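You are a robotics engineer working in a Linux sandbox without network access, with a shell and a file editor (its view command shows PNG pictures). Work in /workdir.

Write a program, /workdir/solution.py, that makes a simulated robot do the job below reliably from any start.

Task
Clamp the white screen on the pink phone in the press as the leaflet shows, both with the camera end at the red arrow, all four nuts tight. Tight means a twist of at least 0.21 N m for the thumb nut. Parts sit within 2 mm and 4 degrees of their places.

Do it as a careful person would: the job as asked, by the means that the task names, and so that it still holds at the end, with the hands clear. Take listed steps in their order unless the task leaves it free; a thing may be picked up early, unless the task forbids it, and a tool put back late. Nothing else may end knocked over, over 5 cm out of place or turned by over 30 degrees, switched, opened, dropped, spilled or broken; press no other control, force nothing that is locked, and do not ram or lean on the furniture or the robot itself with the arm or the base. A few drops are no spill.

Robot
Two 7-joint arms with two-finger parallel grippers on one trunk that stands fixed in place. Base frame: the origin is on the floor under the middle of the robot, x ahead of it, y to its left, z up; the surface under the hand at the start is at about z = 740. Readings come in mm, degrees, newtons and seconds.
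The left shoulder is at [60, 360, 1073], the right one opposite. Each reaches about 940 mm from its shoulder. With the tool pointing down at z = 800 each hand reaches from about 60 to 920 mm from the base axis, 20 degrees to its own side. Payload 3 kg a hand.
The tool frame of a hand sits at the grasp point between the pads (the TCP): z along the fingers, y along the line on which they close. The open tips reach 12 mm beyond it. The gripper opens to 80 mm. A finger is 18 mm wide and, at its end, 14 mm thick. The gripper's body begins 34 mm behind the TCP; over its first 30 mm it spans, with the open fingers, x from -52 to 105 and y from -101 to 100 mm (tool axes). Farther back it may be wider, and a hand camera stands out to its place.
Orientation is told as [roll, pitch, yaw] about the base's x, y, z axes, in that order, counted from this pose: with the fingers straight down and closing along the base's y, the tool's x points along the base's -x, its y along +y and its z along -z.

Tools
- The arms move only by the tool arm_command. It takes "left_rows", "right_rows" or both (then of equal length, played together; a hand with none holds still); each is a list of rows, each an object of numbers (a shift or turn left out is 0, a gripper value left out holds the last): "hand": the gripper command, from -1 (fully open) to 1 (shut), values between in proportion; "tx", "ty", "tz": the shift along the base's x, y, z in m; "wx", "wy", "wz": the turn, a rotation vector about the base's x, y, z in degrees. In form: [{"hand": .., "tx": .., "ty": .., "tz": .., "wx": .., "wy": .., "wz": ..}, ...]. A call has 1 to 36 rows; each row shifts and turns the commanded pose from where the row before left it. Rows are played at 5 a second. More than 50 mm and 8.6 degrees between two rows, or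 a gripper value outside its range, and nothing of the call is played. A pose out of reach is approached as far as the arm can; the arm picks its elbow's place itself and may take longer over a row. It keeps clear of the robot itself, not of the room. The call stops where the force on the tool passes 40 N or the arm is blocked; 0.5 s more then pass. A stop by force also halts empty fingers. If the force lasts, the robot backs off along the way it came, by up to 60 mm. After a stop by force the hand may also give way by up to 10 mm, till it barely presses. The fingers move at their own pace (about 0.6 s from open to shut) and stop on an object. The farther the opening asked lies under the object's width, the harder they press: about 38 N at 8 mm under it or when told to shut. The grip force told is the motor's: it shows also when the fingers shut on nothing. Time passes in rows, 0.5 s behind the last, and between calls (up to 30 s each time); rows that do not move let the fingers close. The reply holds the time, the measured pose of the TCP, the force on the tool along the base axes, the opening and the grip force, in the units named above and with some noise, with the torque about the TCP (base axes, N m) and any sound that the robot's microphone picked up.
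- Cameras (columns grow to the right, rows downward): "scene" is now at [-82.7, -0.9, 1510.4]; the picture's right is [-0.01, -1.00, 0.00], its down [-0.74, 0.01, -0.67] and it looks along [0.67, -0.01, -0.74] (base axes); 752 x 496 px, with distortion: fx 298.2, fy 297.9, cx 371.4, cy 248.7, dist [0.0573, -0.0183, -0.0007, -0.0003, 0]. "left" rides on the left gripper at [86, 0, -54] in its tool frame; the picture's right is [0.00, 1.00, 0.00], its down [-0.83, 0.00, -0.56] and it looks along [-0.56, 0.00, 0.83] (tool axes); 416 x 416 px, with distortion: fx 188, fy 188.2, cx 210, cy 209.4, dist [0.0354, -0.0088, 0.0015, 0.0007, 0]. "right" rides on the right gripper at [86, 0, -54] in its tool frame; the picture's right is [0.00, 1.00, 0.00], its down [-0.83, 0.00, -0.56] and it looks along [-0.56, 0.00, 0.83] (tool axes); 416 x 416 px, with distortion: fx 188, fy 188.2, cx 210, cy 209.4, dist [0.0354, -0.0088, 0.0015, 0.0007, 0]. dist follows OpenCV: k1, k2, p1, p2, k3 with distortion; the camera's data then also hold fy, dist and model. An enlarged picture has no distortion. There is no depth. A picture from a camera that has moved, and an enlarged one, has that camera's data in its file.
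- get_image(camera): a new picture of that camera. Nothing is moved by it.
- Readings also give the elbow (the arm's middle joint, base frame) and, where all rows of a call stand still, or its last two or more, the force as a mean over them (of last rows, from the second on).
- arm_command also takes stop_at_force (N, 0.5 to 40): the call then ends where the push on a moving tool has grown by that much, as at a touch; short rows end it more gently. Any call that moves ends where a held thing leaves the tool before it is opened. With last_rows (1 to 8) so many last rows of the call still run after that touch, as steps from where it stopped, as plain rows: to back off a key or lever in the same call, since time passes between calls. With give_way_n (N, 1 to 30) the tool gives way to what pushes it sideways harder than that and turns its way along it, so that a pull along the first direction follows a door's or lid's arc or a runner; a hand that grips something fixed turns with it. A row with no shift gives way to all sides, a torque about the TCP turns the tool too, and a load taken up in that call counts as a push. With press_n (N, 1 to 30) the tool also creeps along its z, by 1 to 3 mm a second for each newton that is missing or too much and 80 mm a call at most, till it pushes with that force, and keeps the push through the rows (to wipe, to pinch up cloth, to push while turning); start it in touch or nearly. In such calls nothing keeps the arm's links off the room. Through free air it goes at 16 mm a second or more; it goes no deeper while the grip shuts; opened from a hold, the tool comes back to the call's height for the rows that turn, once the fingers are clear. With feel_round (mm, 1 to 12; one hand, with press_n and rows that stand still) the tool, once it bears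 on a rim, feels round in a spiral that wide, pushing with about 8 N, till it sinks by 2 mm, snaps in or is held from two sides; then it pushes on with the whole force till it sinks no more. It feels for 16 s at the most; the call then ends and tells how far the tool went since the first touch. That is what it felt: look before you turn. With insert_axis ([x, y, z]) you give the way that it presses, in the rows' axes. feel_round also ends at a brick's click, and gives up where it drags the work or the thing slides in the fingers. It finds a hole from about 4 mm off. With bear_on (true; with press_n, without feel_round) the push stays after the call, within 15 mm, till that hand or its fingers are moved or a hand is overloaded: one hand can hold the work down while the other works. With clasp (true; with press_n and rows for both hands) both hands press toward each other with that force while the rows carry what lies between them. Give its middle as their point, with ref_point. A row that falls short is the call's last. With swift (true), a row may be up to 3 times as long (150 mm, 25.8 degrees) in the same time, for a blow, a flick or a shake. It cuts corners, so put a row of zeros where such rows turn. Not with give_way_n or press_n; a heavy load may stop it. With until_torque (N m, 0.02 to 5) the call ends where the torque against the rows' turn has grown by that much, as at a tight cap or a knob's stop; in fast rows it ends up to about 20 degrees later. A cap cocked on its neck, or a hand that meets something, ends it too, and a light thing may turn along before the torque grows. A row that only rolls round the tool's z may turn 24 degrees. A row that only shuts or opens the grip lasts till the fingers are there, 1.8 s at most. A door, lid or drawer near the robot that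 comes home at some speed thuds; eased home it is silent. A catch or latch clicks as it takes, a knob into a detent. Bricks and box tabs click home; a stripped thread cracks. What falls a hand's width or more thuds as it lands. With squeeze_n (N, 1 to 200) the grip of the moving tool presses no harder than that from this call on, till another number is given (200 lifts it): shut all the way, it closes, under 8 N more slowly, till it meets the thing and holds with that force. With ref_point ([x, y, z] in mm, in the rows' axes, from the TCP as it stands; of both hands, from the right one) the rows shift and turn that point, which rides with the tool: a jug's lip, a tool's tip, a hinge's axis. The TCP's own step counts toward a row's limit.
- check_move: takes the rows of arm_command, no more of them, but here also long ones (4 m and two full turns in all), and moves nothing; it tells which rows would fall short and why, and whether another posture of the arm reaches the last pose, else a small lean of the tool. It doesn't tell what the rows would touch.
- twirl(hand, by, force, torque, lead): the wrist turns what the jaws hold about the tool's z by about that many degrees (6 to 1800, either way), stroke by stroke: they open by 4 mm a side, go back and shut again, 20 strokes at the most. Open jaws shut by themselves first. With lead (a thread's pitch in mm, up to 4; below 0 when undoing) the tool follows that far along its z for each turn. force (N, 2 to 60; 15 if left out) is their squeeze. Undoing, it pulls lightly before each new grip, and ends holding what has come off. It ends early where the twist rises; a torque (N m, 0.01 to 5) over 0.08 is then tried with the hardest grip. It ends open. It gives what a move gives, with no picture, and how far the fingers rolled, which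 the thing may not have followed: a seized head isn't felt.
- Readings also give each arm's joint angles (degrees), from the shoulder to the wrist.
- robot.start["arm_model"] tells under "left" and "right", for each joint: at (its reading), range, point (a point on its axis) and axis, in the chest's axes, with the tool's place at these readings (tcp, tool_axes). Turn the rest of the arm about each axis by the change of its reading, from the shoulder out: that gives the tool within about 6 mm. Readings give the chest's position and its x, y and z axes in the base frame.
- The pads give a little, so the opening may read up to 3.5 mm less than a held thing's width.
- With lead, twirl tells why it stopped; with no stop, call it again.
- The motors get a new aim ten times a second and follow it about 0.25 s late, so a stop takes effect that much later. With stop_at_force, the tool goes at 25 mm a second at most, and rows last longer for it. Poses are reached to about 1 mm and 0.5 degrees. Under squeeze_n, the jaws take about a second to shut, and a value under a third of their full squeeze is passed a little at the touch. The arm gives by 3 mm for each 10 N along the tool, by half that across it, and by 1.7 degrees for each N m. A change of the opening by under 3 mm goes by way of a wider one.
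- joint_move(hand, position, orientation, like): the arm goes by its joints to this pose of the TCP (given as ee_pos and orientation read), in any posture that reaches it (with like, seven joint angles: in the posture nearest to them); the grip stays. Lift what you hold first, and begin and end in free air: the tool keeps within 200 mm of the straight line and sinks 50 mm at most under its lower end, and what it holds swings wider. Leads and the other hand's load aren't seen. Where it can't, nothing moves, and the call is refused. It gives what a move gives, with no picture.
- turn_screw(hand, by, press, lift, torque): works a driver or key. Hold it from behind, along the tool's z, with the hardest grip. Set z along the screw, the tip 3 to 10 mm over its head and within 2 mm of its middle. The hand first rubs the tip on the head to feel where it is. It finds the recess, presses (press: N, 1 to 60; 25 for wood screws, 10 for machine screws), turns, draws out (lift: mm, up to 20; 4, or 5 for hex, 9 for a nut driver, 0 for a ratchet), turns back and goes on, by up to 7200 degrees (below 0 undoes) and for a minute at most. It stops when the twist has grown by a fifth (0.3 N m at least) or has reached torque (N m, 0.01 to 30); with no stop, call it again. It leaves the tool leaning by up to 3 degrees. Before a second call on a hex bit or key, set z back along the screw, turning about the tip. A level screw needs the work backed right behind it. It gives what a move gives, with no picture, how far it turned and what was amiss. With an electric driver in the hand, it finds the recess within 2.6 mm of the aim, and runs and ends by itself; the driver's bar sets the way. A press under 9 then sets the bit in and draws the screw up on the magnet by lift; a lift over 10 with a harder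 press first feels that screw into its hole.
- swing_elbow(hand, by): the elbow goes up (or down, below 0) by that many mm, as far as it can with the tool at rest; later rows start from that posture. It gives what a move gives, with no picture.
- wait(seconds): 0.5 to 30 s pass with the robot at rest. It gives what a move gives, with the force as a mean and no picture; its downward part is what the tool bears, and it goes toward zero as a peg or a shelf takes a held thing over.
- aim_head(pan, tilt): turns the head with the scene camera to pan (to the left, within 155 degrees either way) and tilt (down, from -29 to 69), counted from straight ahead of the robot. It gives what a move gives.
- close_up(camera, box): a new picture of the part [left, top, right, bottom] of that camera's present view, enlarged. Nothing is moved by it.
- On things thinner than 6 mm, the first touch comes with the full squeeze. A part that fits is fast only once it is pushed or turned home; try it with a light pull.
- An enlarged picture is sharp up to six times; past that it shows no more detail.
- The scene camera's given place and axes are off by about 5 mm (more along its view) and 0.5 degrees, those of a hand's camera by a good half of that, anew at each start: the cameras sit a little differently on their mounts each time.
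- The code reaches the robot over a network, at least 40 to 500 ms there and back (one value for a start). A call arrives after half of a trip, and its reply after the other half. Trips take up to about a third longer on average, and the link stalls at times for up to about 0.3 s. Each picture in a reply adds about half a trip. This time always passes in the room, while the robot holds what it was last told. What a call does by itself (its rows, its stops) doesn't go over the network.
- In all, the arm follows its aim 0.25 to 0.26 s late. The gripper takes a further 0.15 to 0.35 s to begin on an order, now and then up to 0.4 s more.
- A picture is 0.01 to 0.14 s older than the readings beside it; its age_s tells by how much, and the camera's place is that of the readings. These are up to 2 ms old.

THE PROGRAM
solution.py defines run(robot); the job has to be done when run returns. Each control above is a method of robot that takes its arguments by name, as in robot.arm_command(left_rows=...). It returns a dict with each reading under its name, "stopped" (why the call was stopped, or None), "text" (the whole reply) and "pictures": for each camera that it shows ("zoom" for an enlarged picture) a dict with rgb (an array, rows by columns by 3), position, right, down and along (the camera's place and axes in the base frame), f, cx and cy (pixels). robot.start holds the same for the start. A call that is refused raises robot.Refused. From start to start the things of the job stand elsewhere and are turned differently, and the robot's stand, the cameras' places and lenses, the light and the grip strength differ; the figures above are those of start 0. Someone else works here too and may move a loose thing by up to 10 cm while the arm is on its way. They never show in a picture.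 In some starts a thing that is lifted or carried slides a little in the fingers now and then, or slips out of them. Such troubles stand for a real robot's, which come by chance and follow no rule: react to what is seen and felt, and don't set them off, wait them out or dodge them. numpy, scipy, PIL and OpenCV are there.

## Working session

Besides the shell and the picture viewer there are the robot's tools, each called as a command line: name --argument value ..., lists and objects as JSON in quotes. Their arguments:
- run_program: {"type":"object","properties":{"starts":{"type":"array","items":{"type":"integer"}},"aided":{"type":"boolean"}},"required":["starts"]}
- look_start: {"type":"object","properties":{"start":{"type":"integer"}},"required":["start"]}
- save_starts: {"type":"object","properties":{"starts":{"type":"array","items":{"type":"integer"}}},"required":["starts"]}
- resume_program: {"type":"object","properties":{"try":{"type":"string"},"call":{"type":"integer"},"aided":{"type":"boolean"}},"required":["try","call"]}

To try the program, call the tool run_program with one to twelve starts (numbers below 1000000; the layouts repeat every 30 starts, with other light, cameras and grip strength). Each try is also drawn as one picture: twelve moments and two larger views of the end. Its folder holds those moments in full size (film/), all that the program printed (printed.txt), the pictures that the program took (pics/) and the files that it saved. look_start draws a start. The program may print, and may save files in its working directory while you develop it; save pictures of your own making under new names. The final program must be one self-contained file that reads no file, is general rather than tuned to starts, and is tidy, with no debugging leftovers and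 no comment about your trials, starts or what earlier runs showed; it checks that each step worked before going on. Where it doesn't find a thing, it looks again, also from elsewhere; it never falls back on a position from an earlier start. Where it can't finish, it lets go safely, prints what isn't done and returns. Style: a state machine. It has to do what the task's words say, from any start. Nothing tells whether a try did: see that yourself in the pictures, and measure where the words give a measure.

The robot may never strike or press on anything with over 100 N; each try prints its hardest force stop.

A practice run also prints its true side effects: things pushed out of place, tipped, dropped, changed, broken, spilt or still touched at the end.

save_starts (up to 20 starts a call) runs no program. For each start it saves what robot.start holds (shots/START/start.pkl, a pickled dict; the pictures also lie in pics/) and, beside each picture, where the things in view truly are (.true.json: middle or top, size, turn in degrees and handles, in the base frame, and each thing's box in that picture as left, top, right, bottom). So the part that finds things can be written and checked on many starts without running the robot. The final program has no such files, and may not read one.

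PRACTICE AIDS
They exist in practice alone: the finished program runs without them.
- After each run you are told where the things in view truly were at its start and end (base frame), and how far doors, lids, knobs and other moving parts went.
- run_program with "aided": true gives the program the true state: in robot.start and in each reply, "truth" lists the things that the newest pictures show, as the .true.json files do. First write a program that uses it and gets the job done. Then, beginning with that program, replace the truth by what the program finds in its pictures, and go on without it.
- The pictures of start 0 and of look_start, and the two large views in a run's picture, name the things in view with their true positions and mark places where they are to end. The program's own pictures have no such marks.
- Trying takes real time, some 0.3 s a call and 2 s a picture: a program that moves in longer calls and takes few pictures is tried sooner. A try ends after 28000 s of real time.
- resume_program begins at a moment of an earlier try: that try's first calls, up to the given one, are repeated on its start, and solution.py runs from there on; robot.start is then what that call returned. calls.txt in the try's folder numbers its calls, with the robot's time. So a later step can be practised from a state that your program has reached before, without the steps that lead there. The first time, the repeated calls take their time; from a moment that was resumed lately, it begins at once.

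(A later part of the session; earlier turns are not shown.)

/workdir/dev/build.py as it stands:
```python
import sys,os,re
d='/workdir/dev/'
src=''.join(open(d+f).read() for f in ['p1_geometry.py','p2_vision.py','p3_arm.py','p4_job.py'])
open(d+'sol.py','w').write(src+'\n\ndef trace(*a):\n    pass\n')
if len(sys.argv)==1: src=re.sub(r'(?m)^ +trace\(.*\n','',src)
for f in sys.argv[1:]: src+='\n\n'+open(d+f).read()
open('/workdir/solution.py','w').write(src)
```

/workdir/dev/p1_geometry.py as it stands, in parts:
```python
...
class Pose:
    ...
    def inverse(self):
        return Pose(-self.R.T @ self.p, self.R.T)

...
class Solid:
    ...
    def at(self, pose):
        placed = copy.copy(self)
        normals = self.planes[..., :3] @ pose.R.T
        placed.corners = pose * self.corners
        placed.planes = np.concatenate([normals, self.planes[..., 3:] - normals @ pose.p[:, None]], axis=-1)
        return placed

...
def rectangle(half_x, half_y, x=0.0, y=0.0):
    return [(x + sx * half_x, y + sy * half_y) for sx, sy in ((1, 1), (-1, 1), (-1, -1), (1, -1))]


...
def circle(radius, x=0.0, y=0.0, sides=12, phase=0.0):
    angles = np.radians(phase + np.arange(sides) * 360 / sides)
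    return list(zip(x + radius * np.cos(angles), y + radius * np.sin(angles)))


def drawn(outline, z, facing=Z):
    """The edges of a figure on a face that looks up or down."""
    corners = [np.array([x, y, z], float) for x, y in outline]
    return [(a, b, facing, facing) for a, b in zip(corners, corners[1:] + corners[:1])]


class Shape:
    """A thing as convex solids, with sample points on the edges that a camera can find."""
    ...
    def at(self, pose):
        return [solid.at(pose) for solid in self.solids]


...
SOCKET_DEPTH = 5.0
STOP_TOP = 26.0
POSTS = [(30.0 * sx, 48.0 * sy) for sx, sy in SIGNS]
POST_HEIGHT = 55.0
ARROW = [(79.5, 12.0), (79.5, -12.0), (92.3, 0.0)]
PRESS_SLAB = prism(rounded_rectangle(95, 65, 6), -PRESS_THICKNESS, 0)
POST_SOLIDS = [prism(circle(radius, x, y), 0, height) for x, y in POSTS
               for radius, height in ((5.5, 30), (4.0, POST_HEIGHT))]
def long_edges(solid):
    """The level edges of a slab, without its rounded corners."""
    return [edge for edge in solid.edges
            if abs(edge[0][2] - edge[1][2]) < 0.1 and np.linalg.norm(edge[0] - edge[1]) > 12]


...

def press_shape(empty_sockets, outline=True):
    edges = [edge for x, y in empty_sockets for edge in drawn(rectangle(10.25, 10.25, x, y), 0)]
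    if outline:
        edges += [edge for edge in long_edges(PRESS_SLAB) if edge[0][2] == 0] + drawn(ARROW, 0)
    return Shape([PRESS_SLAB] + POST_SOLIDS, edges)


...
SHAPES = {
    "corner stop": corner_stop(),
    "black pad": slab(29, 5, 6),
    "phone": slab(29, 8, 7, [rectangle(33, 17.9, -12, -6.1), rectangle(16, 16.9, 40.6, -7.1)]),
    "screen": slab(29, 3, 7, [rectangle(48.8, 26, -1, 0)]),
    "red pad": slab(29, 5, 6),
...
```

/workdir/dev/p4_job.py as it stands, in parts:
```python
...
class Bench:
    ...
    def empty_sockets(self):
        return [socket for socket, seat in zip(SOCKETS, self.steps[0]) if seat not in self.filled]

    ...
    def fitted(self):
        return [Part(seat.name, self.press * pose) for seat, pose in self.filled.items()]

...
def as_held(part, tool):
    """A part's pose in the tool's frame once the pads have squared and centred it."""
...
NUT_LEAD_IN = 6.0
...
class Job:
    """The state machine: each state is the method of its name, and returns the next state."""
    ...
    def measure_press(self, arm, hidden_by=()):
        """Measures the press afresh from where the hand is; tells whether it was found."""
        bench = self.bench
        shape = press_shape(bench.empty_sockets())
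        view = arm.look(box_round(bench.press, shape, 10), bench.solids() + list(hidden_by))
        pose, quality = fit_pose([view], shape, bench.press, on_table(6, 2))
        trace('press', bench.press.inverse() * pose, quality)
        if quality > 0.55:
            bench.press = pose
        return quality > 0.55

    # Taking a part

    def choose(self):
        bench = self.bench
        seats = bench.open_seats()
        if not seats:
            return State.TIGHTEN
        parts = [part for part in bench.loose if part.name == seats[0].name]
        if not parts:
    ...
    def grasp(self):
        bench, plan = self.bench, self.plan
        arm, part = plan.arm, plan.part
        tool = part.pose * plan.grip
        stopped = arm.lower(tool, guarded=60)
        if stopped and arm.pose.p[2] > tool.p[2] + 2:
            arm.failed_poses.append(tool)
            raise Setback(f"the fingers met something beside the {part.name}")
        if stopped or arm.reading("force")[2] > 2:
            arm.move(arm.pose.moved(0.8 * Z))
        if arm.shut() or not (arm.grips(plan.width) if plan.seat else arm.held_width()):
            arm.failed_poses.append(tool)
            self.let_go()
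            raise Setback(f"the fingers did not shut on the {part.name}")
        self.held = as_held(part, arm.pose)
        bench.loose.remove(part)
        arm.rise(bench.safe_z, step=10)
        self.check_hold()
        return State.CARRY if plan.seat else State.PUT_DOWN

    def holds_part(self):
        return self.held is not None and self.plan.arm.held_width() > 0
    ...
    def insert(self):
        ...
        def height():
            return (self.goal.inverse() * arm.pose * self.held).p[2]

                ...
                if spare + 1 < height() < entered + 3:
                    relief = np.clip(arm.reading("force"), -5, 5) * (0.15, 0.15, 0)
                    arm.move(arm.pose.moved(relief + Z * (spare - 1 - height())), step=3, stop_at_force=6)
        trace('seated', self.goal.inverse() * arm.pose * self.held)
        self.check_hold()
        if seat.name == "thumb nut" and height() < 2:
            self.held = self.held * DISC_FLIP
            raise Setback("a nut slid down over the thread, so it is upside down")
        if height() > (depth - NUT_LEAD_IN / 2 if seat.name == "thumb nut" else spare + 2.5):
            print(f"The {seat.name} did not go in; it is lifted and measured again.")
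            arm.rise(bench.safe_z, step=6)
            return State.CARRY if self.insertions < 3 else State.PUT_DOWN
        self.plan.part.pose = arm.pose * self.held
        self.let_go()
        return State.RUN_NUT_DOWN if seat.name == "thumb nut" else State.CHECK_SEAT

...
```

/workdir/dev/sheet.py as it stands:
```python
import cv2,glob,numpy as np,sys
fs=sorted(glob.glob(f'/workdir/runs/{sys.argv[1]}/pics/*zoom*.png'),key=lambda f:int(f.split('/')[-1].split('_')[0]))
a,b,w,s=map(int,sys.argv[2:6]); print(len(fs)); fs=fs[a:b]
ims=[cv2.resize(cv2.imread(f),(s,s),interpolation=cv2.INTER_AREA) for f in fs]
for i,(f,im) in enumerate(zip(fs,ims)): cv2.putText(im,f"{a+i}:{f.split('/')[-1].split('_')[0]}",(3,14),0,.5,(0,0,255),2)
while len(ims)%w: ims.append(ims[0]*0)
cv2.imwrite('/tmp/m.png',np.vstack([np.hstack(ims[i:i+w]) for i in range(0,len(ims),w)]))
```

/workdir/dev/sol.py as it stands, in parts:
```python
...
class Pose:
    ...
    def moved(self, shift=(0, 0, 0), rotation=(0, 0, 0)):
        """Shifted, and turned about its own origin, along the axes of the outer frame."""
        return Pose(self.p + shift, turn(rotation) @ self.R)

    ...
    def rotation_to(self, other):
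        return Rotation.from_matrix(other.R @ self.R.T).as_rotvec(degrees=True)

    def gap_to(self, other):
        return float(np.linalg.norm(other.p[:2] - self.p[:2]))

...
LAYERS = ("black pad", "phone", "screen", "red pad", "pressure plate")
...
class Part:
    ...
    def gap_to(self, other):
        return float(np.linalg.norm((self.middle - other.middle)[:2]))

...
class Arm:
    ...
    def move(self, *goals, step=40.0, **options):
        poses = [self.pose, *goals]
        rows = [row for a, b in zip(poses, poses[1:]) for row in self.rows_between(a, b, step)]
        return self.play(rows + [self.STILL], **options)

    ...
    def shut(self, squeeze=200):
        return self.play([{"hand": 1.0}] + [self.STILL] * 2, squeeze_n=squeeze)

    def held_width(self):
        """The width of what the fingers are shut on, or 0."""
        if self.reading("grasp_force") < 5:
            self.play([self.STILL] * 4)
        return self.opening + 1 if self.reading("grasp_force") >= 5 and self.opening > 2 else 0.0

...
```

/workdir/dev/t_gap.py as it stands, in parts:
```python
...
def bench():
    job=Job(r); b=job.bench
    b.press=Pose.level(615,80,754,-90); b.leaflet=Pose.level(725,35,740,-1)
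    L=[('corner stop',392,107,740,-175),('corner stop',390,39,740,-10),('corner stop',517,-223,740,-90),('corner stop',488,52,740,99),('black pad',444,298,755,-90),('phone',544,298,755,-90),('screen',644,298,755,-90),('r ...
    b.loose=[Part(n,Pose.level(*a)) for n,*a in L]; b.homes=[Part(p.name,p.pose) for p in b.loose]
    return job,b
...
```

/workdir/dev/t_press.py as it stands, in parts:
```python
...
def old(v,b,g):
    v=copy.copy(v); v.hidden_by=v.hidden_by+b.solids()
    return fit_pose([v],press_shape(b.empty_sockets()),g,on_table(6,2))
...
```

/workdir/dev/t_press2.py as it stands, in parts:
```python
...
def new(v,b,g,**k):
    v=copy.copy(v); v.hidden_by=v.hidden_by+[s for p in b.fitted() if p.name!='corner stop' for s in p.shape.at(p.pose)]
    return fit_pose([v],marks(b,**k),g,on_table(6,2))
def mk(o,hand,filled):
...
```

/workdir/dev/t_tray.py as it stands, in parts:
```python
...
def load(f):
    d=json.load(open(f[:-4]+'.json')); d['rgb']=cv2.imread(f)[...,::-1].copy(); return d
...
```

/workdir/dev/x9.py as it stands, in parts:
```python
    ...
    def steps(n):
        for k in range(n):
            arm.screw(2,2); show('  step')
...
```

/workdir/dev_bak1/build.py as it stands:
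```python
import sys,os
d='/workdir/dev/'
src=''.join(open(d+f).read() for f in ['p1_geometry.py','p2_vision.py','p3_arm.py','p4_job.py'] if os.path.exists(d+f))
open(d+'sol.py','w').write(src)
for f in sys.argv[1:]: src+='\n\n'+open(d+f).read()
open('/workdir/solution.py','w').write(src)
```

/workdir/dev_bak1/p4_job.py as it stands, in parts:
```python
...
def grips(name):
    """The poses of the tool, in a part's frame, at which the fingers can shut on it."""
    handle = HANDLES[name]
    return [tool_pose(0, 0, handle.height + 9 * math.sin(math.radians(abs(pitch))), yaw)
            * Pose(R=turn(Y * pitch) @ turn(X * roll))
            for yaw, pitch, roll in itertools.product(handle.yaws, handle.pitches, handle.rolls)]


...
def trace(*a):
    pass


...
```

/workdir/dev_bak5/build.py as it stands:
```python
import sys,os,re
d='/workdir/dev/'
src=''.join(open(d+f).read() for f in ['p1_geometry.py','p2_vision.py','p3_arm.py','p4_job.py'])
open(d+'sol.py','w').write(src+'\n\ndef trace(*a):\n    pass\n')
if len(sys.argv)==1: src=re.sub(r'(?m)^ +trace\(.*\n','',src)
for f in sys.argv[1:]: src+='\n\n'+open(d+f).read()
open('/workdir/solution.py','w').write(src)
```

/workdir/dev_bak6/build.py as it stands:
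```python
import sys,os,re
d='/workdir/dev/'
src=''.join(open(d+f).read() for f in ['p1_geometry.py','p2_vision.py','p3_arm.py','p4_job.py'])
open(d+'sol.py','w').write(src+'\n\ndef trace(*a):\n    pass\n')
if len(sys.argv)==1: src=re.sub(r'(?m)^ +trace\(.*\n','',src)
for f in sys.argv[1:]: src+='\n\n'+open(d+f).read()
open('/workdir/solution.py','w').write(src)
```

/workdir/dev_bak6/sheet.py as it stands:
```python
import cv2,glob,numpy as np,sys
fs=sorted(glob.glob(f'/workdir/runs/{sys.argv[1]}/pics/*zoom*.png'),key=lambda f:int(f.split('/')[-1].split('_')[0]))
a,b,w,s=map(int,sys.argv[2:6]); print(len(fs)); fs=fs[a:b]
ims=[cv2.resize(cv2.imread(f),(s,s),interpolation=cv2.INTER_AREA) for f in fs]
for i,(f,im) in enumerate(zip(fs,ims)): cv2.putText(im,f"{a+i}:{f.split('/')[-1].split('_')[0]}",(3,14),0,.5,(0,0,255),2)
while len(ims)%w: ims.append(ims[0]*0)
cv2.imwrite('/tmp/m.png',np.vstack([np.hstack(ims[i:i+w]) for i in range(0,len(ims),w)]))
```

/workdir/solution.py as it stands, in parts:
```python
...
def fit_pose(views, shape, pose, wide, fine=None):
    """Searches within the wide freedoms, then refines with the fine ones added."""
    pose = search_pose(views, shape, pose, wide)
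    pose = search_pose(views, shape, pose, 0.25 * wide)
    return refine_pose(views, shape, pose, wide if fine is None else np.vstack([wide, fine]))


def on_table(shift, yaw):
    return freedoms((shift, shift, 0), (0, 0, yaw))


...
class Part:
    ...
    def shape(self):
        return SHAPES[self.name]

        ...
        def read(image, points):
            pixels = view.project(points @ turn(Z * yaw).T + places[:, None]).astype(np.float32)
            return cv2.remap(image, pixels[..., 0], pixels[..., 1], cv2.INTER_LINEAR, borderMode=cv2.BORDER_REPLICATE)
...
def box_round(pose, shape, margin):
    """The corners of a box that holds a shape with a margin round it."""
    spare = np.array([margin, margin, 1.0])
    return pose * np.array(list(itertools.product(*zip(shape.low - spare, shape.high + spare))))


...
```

View /tmp/m.png

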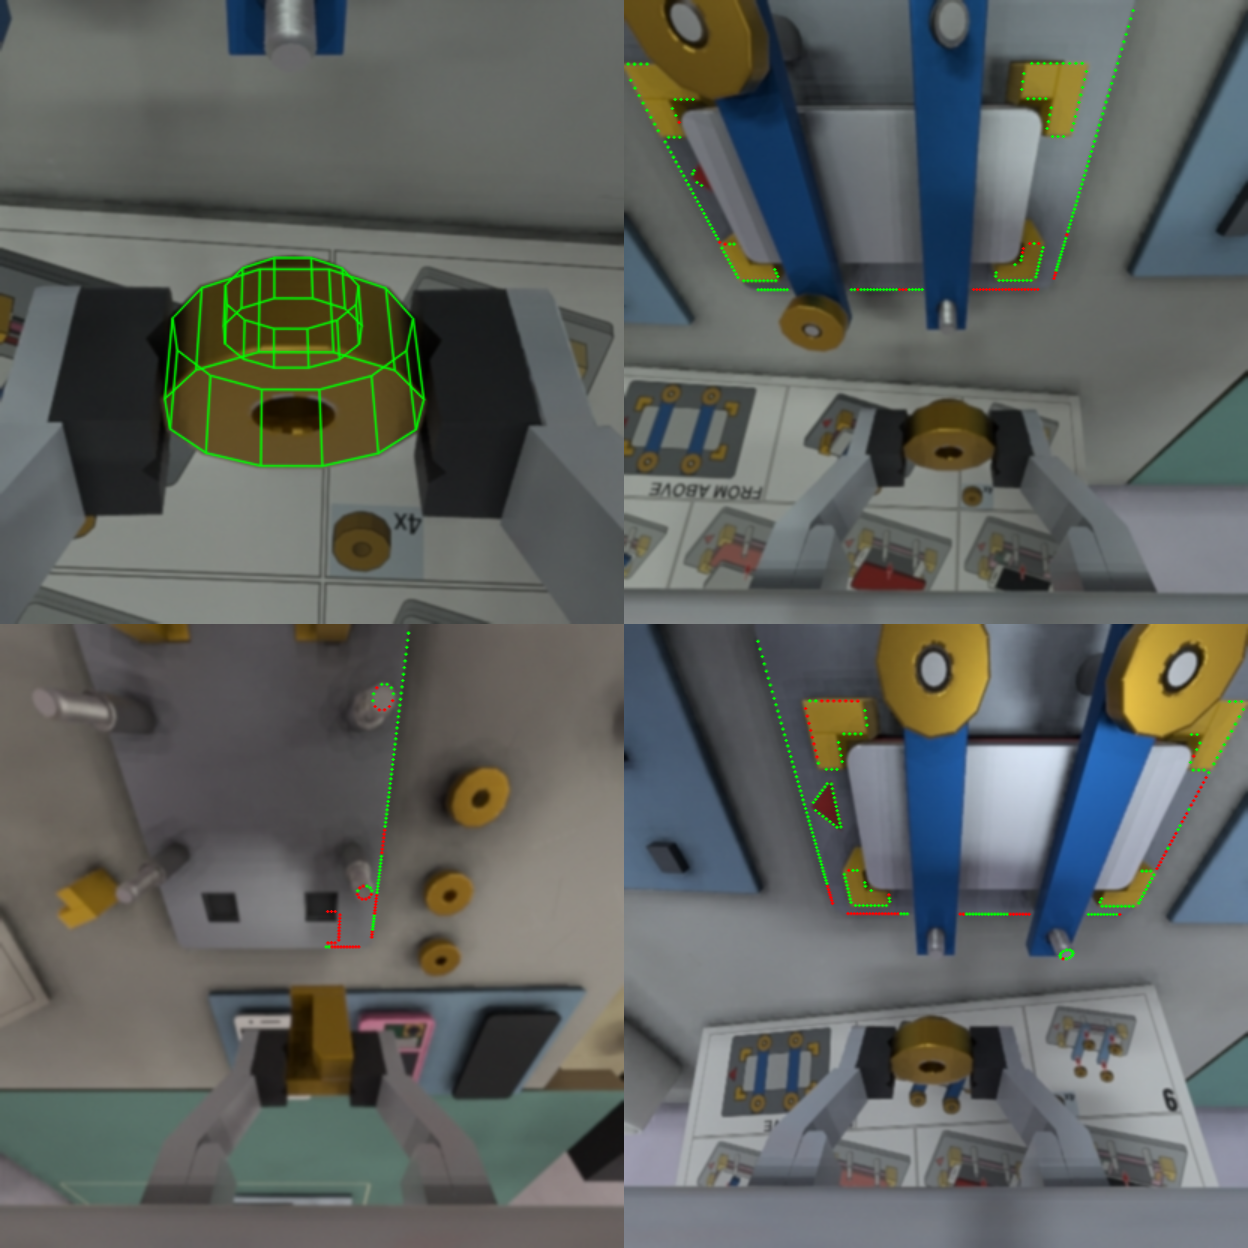

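```bash
cd /workdir/dev; cat > t_press4.py <<'E'
from t_press2 import *
S=pickle.load(open('press_set.pkl','rb'))
def one(i):
    o=S[i]; rng=np.random.default_rng(i); v,b=mk(o,o['hand'],o['F'])
    g=o['pn'].moved((*rng.normal(0,1.5,2),0),Z*rng.normal(0,.6))
    a=new(v,b,g,bottom=False); c=new(v,b,g,bottom=False,posts=False); d=old(v,b,g)
    ang=rng.uniform(0,6.3); far=o['pn'].moved(np.array((np.cos(ang),np.sin(ang),0))*rng.uniform(10,25))
    f=new(v,b,far,bottom=False,posts=False)
    return (a[0].gap_to(o['pf']),c[0].gap_to(o['pf']),d[0].gap_to(o['pf']),a[1],c[1],d[1],f[1] if f[0].gap_to(o['pf'])>2 else 0,len(o['F']))
if __name__=='__main__':
    from multiprocessing import Pool
    with Pool(2) as p: r=np.array(p.map(one,range(len(S)),8))
    np.set_printoptions(suppress=True,precision=2,linewidth=160)
    print(np.percentile(r,[0,1,5,50,95,99,100],axis=0)); print((r[:,:3]>2).sum(0))
    for i in np.argsort(-r[:,1])[:5]: print(i,S[i]['f'][14:-9],S[i]['hand'][0],int(S[i]['carry']),r[i])
    for i in np.argsort(r[:,4])[:14]: print('lowq',i,S[i]['f'][14:-9],S[i]['hand'][0],int(S[i]['carry']),r[i])
E
OMP_NUM_THREADS=1 python3 t_press4.py; cd ..; python3 - <<'E'
import glob,re,numpy as np
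R={}
for f in sorted(glob.glob('runs/0[23]*/printed.txt')):
    name=None
    for l in open(f):
        m=re.match(r'# held (\D+) \[',l)
        if m: name=m[1]
        m=re.match(r'# seated \[([^\]]*)\]',l)
        if m: p=np.array(m[1].split(),float); R.setdefault(name,[]).append((np.hypot(*p[:2]),p[2]))
for n,r in R.items(): r=np.array(r); print(n,len(r),np.percentile(r[:,0],[50,90,100]).round(1),np.sort(r[:,0])[-4:].round(1),np.percentile(r[:,1],[0,50,100]).round(1))
E
```

```text
[[ 0.    0.    0.    0.38  0.34  0.2   0.    1.  ]
 [ 0.01  0.    0.    0.51  0.55  0.51  0.    1.  ]
 [ 0.01  0.01  0.    0.64  0.66  0.68  0.12  2.  ]
 [ 0.06  0.06  0.01  0.84  0.86  0.88  0.3   9.  ]
 [ 0.19  0.2   0.07  0.96  0.97  1.    0.53 15.  ]
 [ 0.45  0.5   0.39  0.99  0.99  1.    0.63 15.  ]
 [ 2.5   6.36  4.82  1.    1.    1.    0.76 15.  ]]
[1 3 5]
310 039_start28/pics/106 r 1 [0.67 6.36 4.82 0.38 0.4  0.2  0.45 4.  ]
408 039_start36/pics/134 l 1 [0.46 5.02 0.02 0.48 0.34 0.49 0.43 4.  ]
134 033_start21/pics/653 l 0 [ 2.5   2.5   2.6   0.74  0.74  0.83  0.23 15.  ]
330 039_start28/pics/447 l 1 [ 0.55  0.55  0.01  0.83  0.83  0.71  0.14 15.  ]
260 034_start26/pics/511 r 1 [ 0.49  0.52  0.02  0.78  0.8   0.8   0.28 12.  ]
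lowq 408 039_start36/pics/134 l 1 [0.46 5.02 0.02 0.48 0.34 0.49 0.43 4.  ]
lowq 310 039_start28/pics/106 r 1 [0.67 6.36 4.82 0.38 0.4  0.2  0.45 4.  ]
lowq 496 039_start83/pics/581 l 1 [ 0.15  0.15  0.06  0.48  0.48  0.51  0.2  15.  ]
lowq 416 039_start36/pics/239 r 1 [0.1  0.09 0.06 0.46 0.5  0.61 0.24 9.  ]
lowq 418 039_start36/pics/263 r 1 [0.05 0.06 0.01 0.49 0.54 0.7  0.3  9.  ]
lowq 175 034_start24/pics/178 l 1 [0.03 0.03 0.02 0.5  0.55 0.56 0.24 3.  ]
lowq 502 039_start83/pics/717 l 0 [ 0.09  0.09  0.41  0.58  0.58  0.47  0.28 15.  ]
lowq 497 039_start83/pics/607 l 1 [ 0.05  0.05  0.02  0.59  0.59  0.51  0.32 15.  ]
lowq 75 033_start20/pics/160 l 1 [0.25 0.2  4.54 0.68 0.6  0.27 0.3  4.  ]
lowq 4 033_start18/pics/107 l 1 [0.04 0.03 0.   0.55 0.6  0.81 0.23 4.  ]
lowq 85 033_start20/pics/277 l 1 [0.09 0.09 0.01 0.54 0.61 0.71 0.21 9.  ]
lowq 77 033_start20/pics/183 l 1 [0.03 0.03 0.01 0.53 0.61 0.72 0.47 9.  ]
lowq 503 039_start83/pics/724 l 0 [ 0.14  0.14  0.06  0.61  0.61  0.53  0.34 15.  ]
lowq 474 039_start83/pics/111 r 1 [0.03 0.02 0.02 0.61 0.61 0.83 0.19 4.  ]
corner stop 95 [0.9 1.5 2.3] [1.7 2.2 2.2 2.3] [-0.5  0.8  2.9]
black pad 39 [0.7 1.5 5.3] [1.5 1.6 2.1 5.3] [ 5.1 12.8 15.5]
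phone 16 [0.6 1.1 1.1] [0.9 1.  1.1 1.1] [-0.1  2.3  3.2]
screen 16 [0.6 1.  1.7] [0.9 0.9 1.  1.7] [4.5 6.5 8.1]
red pad 16 [0.9 1.2 1.5] [1.1 1.1 1.2 1.5] [1.2 6.7 8.1]
pressure plate 15 [0.8 1.2 1.3] [1.  1.1 1.2 1.3] [-0.7  0.2  0.9]
clamp bar 31 [0.5 1.4 2. ] [1.4 1.4 1.7 2. ] [-0.4  0.2  9.4]
thumb nut 61 [0.9 1.5 2.6] [1.7 1.8 1.8 2.6] [-4.9  7.9  9.7]
```

```bash
cd /workdir/dev; python3 - <<'E'
s=open('p1_geometry.py').read()
s=s.replace('''def press_shape(empty_sockets, outline=True):
    edges = [edge for x, y in empty_sockets for edge in drawn(rectangle(10.25, 10.25, x, y), 0)]
    if outline:
        edges += [edge for edge in long_edges(PRESS_SLAB) if edge[0][2] == 0] + drawn(ARROW, 0)
    return Shape([PRESS_SLAB] + POST_SOLIDS, edges)
''','''def press_edges(empty_sockets, outline=True):
    edges = [edge for x, y in empty_sockets for edge in drawn(rectangle(10.25, 10.25, x, y), 0)]
    if outline:
        edges += [edge for edge in long_edges(PRESS_SLAB) if edge[0][2] == 0] + drawn(ARROW, 0)
    return edges


def press_shape(empty_sockets, outline=True):
    return Shape([PRESS_SLAB] + POST_SOLIDS, press_edges(empty_sockets, outline))


def press_with_stops(empty_sockets, stops):
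    """The press with the tops of its posts and of the stops at these poses, which the stack does not hide."""
    edges = press_edges(empty_sockets)
    edges += [edge for x, y in POSTS for edge in drawn(circle(3, x, y), POST_HEIGHT)]
    edges += [edge for stop in stops for edge in drawn((stop * STOP_CROWN)[:, :2], STOP_TOP)]
    solids = [solid for stop in stops for solid in SHAPES["corner stop"].at(stop)]
    return Shape([PRESS_SLAB] + POST_SOLIDS + solids, edges)
''')
s=s.replace('''STOP_TOP = 26.0
''','''STOP_TOP = 26.0
STOP_CROWN = np.array([(10, 10, 0), (-10, 10, 0), (-10, 1, 0), (1, 1, 0), (1, -10, 0), (10, -10, 0)], float)
''')
open('p1_geometry.py','w').write(s)
s=open('p4_job.py').read()
old=s[s.index('        shape = press_shape(bench.empty_sockets())\n'):s.index('    # Taking a part')]
s=s.replace(old,'''        shape = press_with_stops(bench.empty_sockets(), [seat.pose for seat in bench.steps[0] if seat in bench.filled])
        others = [part for part in bench.fitted() if part.name != "corner stop"] + bench.loose
        hidden_by = [*hidden_by, *(solid for part in others for solid in part.shape.at(part.pose))]
        view = arm.look(box_round(bench.press, shape, 10), hidden_by)
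        pose, quality = fit_pose([view], shape, bench.press, on_table(6, 2))
        trace('press', bench.press.inverse() * pose, quality)
        # The farther the press seems to have moved, the clearer the picture has to be.
        found = quality > min(0.45 + 0.04 * pose.gap_to(bench.press), 0.65)
        if found:
            bench.press = pose
        return found

''')
s=s.replace('''        if height() > (depth - NUT_LEAD_IN / 2 if seat.name == "thumb nut" else spare + 2.5):
''','''        if seat.name == "thumb nut":
            went_in = height() < depth - NUT_LEAD_IN / 2 and self.goal.gap_to(arm.pose * self.held) < 3.5
        else:
            went_in = height() < spare + 2.5
        if not went_in:
''')
open('p4_job.py','w').write(s)
E
python3 build.py; awk 'length>120' ../solution.py; diff ../dev_bak6/solution_clean.py ../solution.py | grep -c '^[<>]'; sed -n 72,75p p1_geometry.py
cat > t_press5.py <<'E'
from t_press2 import *
import time
S=pickle.load(open('press_set.pkl','rb'))
class A:
    def look(s,pts,h): s.v.hidden_by+=h; return s.v
for i in (330,390,227,354,496,497,502,503,0,5):
    o=S[i]; a=A(); a.v,b=mk(o,o['hand'],o['F']); j=Job.__new__(Job); j.bench=b; b.press=o['pn'].moved((.3,.8,0)); t=time.time()
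    print(i,j.measure_press(a),(b.press.p-o['pf'].p).round(2),round(time.time()-t,2))
E
python3 t_press5.py
```

```text
36
    def gap_to(self, other):
        return float(np.linalg.norm(other.p[:2] - self.p[:2]))

    @property
330 True [0.54 0.13 0.  ] 0.27
390 True [ 0.28 -0.03  0.  ] 0.21
227 True [ 0.03 -0.06  0.  ] 0.16
354 True [-0.21  0.08  0.  ] 0.17
496 True [-0.09  0.17  0.  ] 0.22
497 True [-0.06  0.    0.  ] 0.23
502 True [-0.11  0.09  0.  ] 0.17
503 True [-0.13  0.09  0.  ] 0.16
0 True [-0.    0.04  0.  ] 0.16
5 True [-0.03 -0.02  0.  ] 0.19
```

```bash
cd /workdir; awk '{printf "%s:%s:%s ", $1,$2,substr($4,1,1)}' runs/039_start83/calls.txt | cut -c1-1900; echo; python3 dev/sheet.py 039_start83 11 51 8 190
```

```text
1:2.1:a 2:3.1:j 3:6.6:a 4:7.8:j 5:8.1:c 6:17.4:a 7:17.6:c 8:21.8:a 9:22.0:c 10:28.2:a 11:28.4:c 12:34.2:a 13:34.4:c 14:41.9:a 15:43.5:j 16:47.2:a 17:47.4:c 18:51.9:a 19:52.1:c 20:57.9:a 21:58.1:c 22:63.8:a 23:64.0:c 24:71.0:a 25:72.7:j 26:72.9:c 27:73.6:c 28:74.4:c 29:85.8:a 30:89.8:a 31:90.0:c 32:92.7:a 33:94.9:a 34:96.0:a 35:96.2:c 36:99.9:a 37:101.0:a 38:102.8:a 39:106.1:a 40:109.8:a 41:110.0:c 42:110.5:c 43:112.7:a 44:114.8:a 45:116.0:a 46:117.1:a 47:127.2:a 48:128.9:a 49:132.0:a 50:132.2:c 51:132.7:c 52:135.0:a 53:138.9:a 54:139.3:c 55:142.0:a 56:144.3:a 57:145.4:a 58:145.7:c 59:149.1:a 60:150.2:a 61:151.9:a 62:155.2:a 63:158.9:a 64:159.2:c 65:159.7:c 66:162.1:a 67:164.1:a 68:165.2:a 69:171.7:a 70:173.4:a 71:176.5:a 72:176.8:c 73:177.3:c 74:182.1:a 75:183.1:j 76:185.2:a 77:189.3:a 78:189.5:c 79:192.4:a 80:194.7:a 81:194.9:c 82:198.6:a 83:199.7:a 84:201.4:a 85:204.7:a 86:208.4:a 87:208.6:c 88:209.1:c 89:211.4:a 90:213.3:a 91:214.4:a 92:223.5:a 93:225.2:a 94:228.3:a 95:228.5:c 96:228.9:c 97:231.0:a 98:233.8:a 99:233.9:c 100:236.4:a 101:238.5:a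 102:239.6:a 103:239.9:c 104:242.8:a 105:244.5:a 106:247.8:a 107:251.3:a 108:251.5:c 109:252.2:c 110:252.7:c 111:256.3:a 112:257.6:a 113:260.5:a 114:264.0:a 115:265.7:a 116:267.8:a 117:270.7:a 118:275.4:a 119:276.4:j 120:276.6:c 121:280.9:a 122:286.8:a 123:287.1:c 124:289.6:a 125:293.5:a 126:293.7:c 127:296.6:a 128:298.6:a 129:299.8:a 130:300.0:c 131:304.0:a 132:305.1:a 133:306.2:a 134:307.9:a 135:311.2:a 136:313.0:a 137:315.7:a 138:315.9:c 139:319.8:a 140:320.0:c 141:326.8:a 142:327.0:c 143:330.8:a 144:331.0:c 145:354.8:a 146:357.1:a 147:357.4:c 148:359.9:a 149:362.2:a 150:363.3:a 151:363.5:c 152:367.2:a 153:368.9:a 154:372.3:a 155:375.4:a 156:375.6:c 157:376.2:c 158:378.6:a 159:380.5:a 160:381.6:a 161:393.8:a 162:395.5:a 163:398.6:a 164:398.9:c 165:399.3:c 166:404.1:a 167:405.5:j 168:407.3:a 169:411.0:a 170:411.2:c 171:413.6

141
```

View /tmp/m.png

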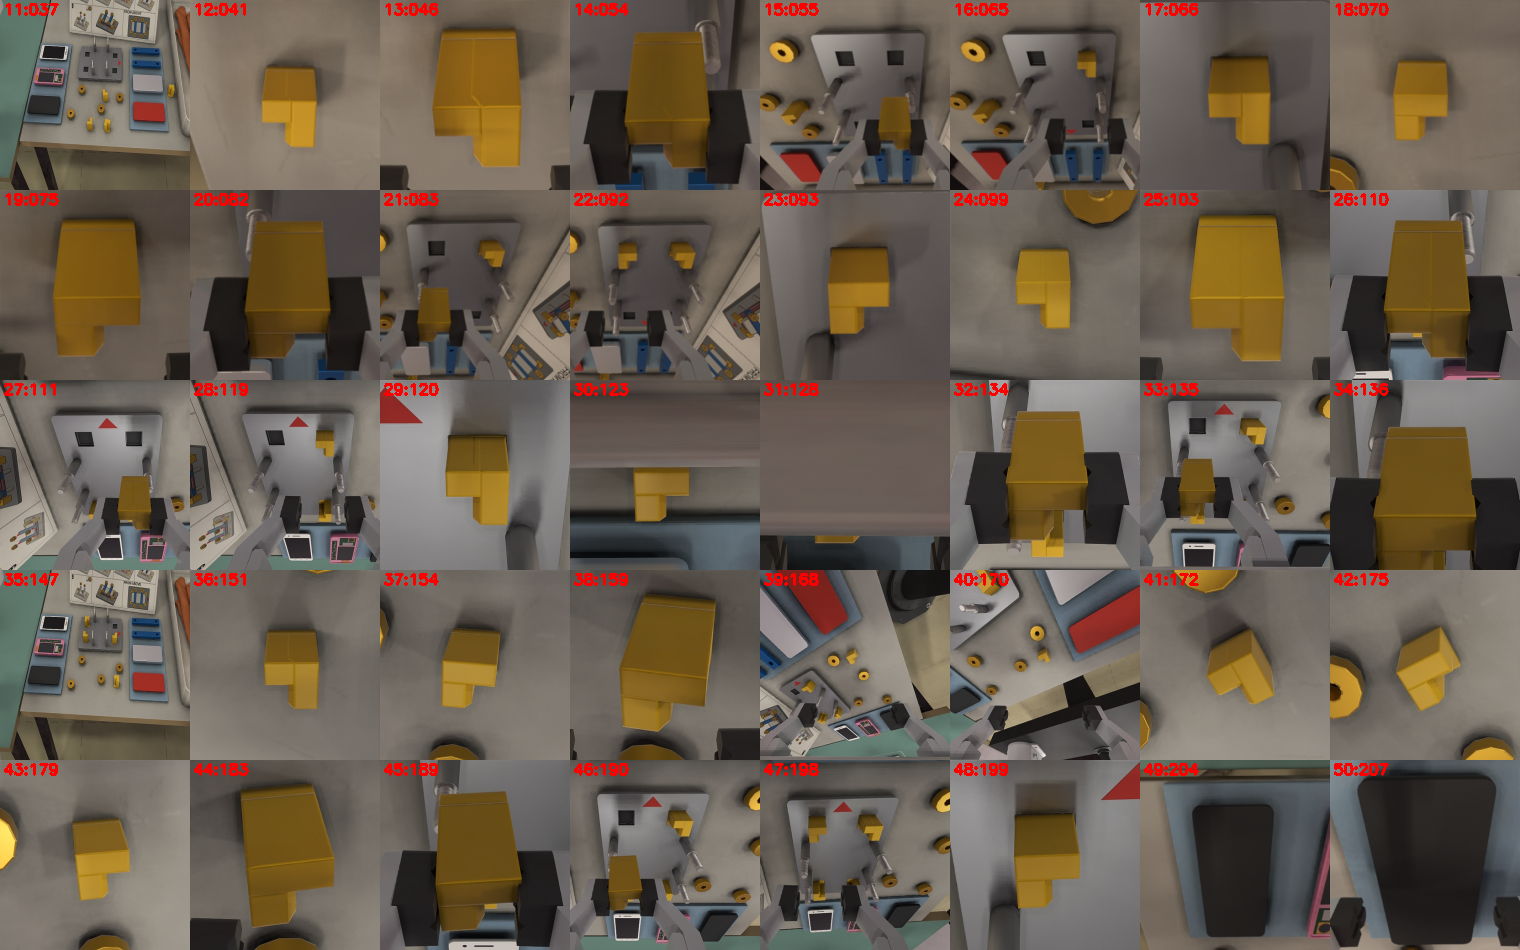

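```bash
cd /workdir; cat > solution.py <<'E'
def show(r):
    for h in ('left','right'):
        if r[h+'_ee_pos'][2]<900: print(h,[r[h+'_'+k] for k in ('ee_pos','orientation','force','width','grasp_force')], r.get('stopped'))
def run(robot):
    show(robot.start); h='left' if robot.start['left_ee_pos'][2]<900 else 'right'
    show(robot.arm_command(**{h+'_rows':[{'hand':1.0},{'tx':0},{'tx':0}]},squeeze_n=200))
    show(robot.arm_command(**{h+'_rows':[{'tx':0},{'tx':0}]}))
E
```

```text
(no output)
```

resume_program --try "039_start83" --call 132

```text
start 83: the program ran to its end; ended at 307 s after 2 calls; force stops 1, the hardest at 40 N; side effects: sp stop2 is still touched; picture: runs/041_start83/film.png
truly, at the start (base frame, mm): corner stop middle [392.0, 107.0, 755.0], turned -175.0 degrees; corner stop middle [390.0, 39.0, 755.0], turned -10.0 degrees; corner stop middle [517.0, -223.0, 755.0], turned -90.0 degrees; corner stop middle [488.0, 52.0, 755.0], turned 99.0 degrees; black rubber pad middle [444.0, 298.0, 757.0], turned -90.0 degrees; pink phone body middle [544.0, 298.0, 759.0], turned -90.0 degrees; white phone screen middle [644.0, 298.0, 756.0], turned -90.0 degrees; red rubber pad middle [440.0, -125.0, 757.0], turned -90.0 degrees; pressure plate middle [535.0, -125.0, 760.0], turned -90.0 degrees; clamp bar middle [610.0, -125.0, 760.0], turned -90.0 degrees; clamp bar middle [665.0, -125.0, 760.0], turned -90.0 degrees; thumb nut middle [509.0, 153.0, 747.0], turned -121.0 degrees; thumb nut middle [424.0, 187.0, 747.0], turned -160.0 degrees; thumb nut middle [446.0, 66.0, 747.0], turned 91.0 degrees; thumb nut middle [488.0, -8.0, 747.0], turned 177.0 degrees; phone parts board middle [544.0, 298.0, 747.0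], turned -90.0 degrees
truly, at the end (base frame, mm): corner stop middle [584.0, 144.0, 764.0], turned 90.0 degrees; corner stop middle [646.0, 144.0, 764.0], turned 0.0 degrees; corner stop middle [440.0, 4.0, 757.0], turned -92.0 degrees; corner stop middle [584.0, 16.0, 764.0], turned 180.0 degrees; black rubber pad middle [444.0, 298.0, 757.0], turned -90.0 degrees; pink phone body middle [544.0, 298.0, 759.0], turned -90.0 degrees; white phone screen middle [644.0, 298.0, 756.0], turned -90.0 degrees; red rubber pad middle [440.0, -125.0, 757.0], turned -90.0 degrees; pressure plate middle [535.0, -125.0, 760.0], turned -90.0 degrees; clamp bar middle [610.0, -125.0, 760.0], turned -90.0 degrees; clamp bar middle [665.0, -125.0, 760.0], turned -90.0 degrees; thumb nut middle [509.0, 153.0, 747.0], turned -121.0 degrees; thumb nut middle [424.0, 187.0, 747.0], turned -160.0 degrees; thumb nut middle [446.0, 66.0, 747.0], turned 91.0 degrees; thumb nut middle [488.0, -8.0, 747.0], turned 177.0 degrees; press parts board middle [540.0, -125.0, 747.0], turned -90.0 degrees
right [[437.8, 4.7, 769.7], [-10.2, -0.4, 87.8], [0.4, -0.2, 0.3], 30.1, 0.0] None
right [[437.6, 4.8, 772.4], [-10.2, -0.4, 87.8], [-0.3, -0.3, 0.1], 19.4, 37.4] stopped in row 2 (right hand): the force on the tool passed its limit at 40 N (the readings are from after the stop); the commanded pose is now the measured one
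right [[437.6, 4.9, 772.3], [-10.2, -0.4, 87.8], [0.2, -0.2, 0.6], 19.4, 36.9] None
```

```bash
cd /workdir; cat > solution.py <<'E'
def show(r):
    for h in ('left','right'):
        if r[h+'_ee_pos'][2]<900: print(h,r['t'],[r[h+'_'+k] for k in ('ee_pos','orientation','force','width','grasp_force')], r.get('stopped'))
def run(robot):
    show(robot.start); h='right'
    show(robot.arm_command(**{h+'_rows':[{'hand':1.0},{'tx':0},{'tx':0}]},squeeze_n=7))
    show(robot.arm_command(**{h+'_rows':[{'tz':0.003},{'tx':0}]}))
    show(robot.arm_command(**{h+'_rows':[{'hand':1.0},{'tx':0},{'tx':0}]},squeeze_n=200))
    show(robot.arm_command(**{h+'_rows':[{'tz':0.01}]*3+[{'tx':0}]}))
E
```

```text
(no output)
```

resume_program --try "039_start83" --call 132

```text
start 83: the program ran to its end; ended at 312 s after 4 calls; force stops 0; side effects: sp stop2 is still touched; picture: runs/042_start83/film.png
truly, at the start (base frame, mm): corner stop middle [392.0, 107.0, 755.0], turned -175.0 degrees; corner stop middle [390.0, 39.0, 755.0], turned -10.0 degrees; corner stop middle [517.0, -223.0, 755.0], turned -90.0 degrees; corner stop middle [488.0, 52.0, 755.0], turned 99.0 degrees; black rubber pad middle [444.0, 298.0, 757.0], turned -90.0 degrees; pink phone body middle [544.0, 298.0, 759.0], turned -90.0 degrees; white phone screen middle [644.0, 298.0, 756.0], turned -90.0 degrees; red rubber pad middle [440.0, -125.0, 757.0], turned -90.0 degrees; pressure plate middle [535.0, -125.0, 760.0], turned -90.0 degrees; clamp bar middle [610.0, -125.0, 760.0], turned -90.0 degrees; clamp bar middle [665.0, -125.0, 760.0], turned -90.0 degrees; thumb nut middle [509.0, 153.0, 747.0], turned -121.0 degrees; thumb nut middle [424.0, 187.0, 747.0], turned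 -160.0 degrees; thumb nut middle [446.0, 66.0, 747.0], turned 91.0 degrees; thumb nut middle [488.0, -8.0, 747.0], turned 177.0 degrees; phone parts board middle [544.0, 298.0, 747.0], turned -90.0 degrees
truly, at the end (base frame, mm): corner stop middle [584.0, 144.0, 764.0], turned 90.0 degrees; corner stop middle [646.0, 144.0, 764.0], turned 0.0 degrees; corner stop middle [441.0, 2.0, 785.0], turned -92.0 degrees; corner stop middle [584.0, 16.0, 764.0], turned 180.0 degrees; black rubber pad middle [444.0, 298.0, 757.0], turned -90.0 degrees; pink phone body middle [544.0, 298.0, 759.0], turned -90.0 degrees; white phone screen middle [644.0, 298.0, 756.0], turned -90.0 degrees; red rubber pad middle [440.0, -125.0, 757.0], turned -90.0 degrees; pressure plate middle [535.0, -125.0, 760.0], turned -90.0 degrees; thumb nut middle [509.0, 153.0, 747.0], turned -121.0 degrees; thumb nut middle [424.0, 187.0, 747.0], turned -160.0 degrees; thumb nut middle [446.0, 66.0, 747.0], turned 91.0 degrees; thumb nut middle [488.0, -8.0, 747.0], turned 177.0 degrees; press parts board middle [540.0, -125.0, 747.0], turned -90.0 degrees; press base middle [615.0, 80.0, 775.0], turned -90.0 degrees; phone parts board middle [544.0, 298.0, 747.0], turned -90.0 degrees
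right 305.1 [[437.8, 4.7, 769.7], [-10.2, -0.4, 87.8], [0.4, -0.2, 0.3], 30.1, 0.0] None
right 307.2 [[437.8, 4.7, 770.0], [-10.2, -0.4, 87.8], [0.5, -0.5, 0.9], 21.8, 4.6] None
right 308.8 [[438.2, 4.7, 771.9], [-10.2, -0.4, 87.8], [-0.1, 0.1, 0.0], 20.2, 6.1] None
right 310.1 [[438.2, 4.7, 771.9], [-10.2, -0.4, 87.8], [-0.4, 0.0, 0.3], 19.6, 34.8] None
right 311.6 [[438.5, 2.4, 800.8], [-10.2, -0.3, 87.8], [-0.1, 0.4, 0.6], 19.6, 34.8] None
```

```bash
cd /workdir/dev; python3 - <<'E'
s=open('p4_job.py').read()
s=s.replace('''        if arm.shut() or not (arm.grips(plan.width) if plan.seat else arm.held_width()):
''','''        held = as_held(part, arm.pose)
        if part.name not in LAYERS and np.linalg.norm(part.pose.rotation_to(arm.pose * held)[:2]) > 4:
            # A part that the pads will tilt is eased off its support first, lest it jam there.
            arm.shut(squeeze=7)
            arm.move(arm.pose.moved(3 * Z))
        if arm.shut() or not (arm.grips(plan.width) if plan.seat else arm.held_width()):
''')
s=s.replace('''        self.held = as_held(part, arm.pose)
''','''        self.held = held
''')
open('p4_job.py','w').write(s)
E
python3 build.py; cd ..; python3 dev/sheet.py 039_start35 18 66 8 190
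```

```text
133
```

View /tmp/m.png

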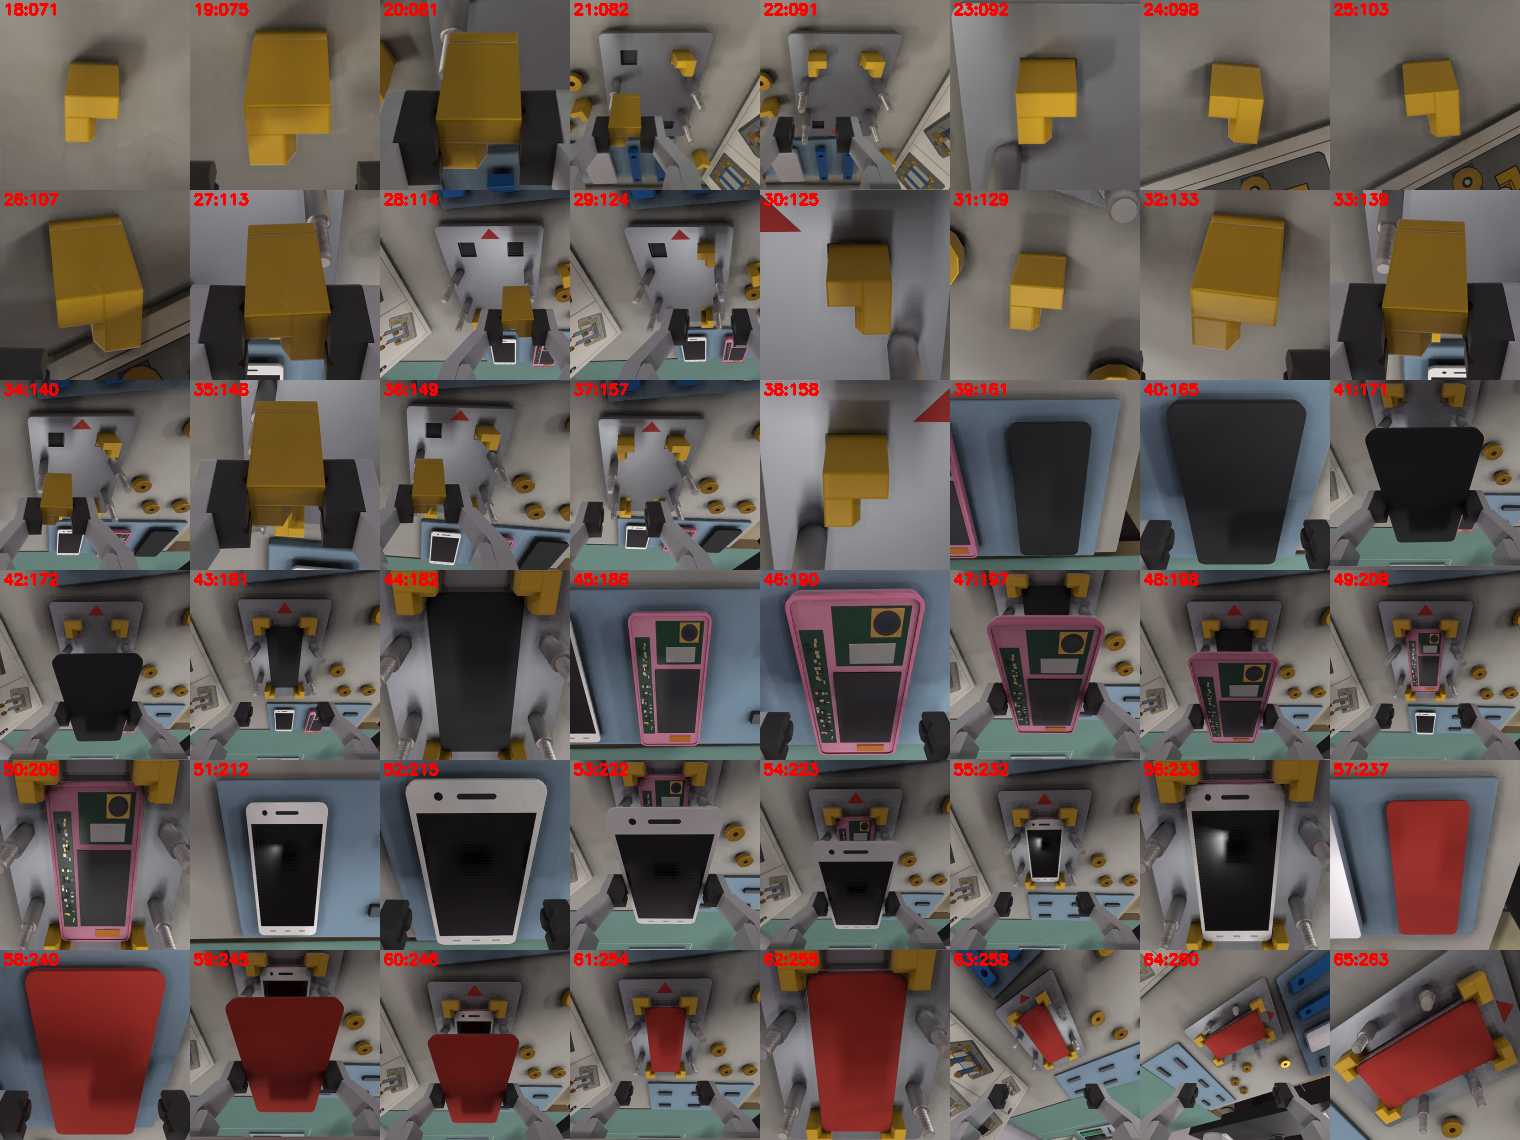

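```bash
cd /workdir/dev; python3 build.py; cd ..; awk 'length>120' solution.py; python3 -m pyflakes solution.py 2>&1 | head -5; md5sum solution.py; mkdir -p dev_bak7; cp dev/p?_*.py dev_bak7/; cp solution.py dev_bak7/solution_clean.py
```

```text
python3.13: No module named pyflakes
fee7d53f60b1d48abd056c30cd89c7f4  solution.py
```

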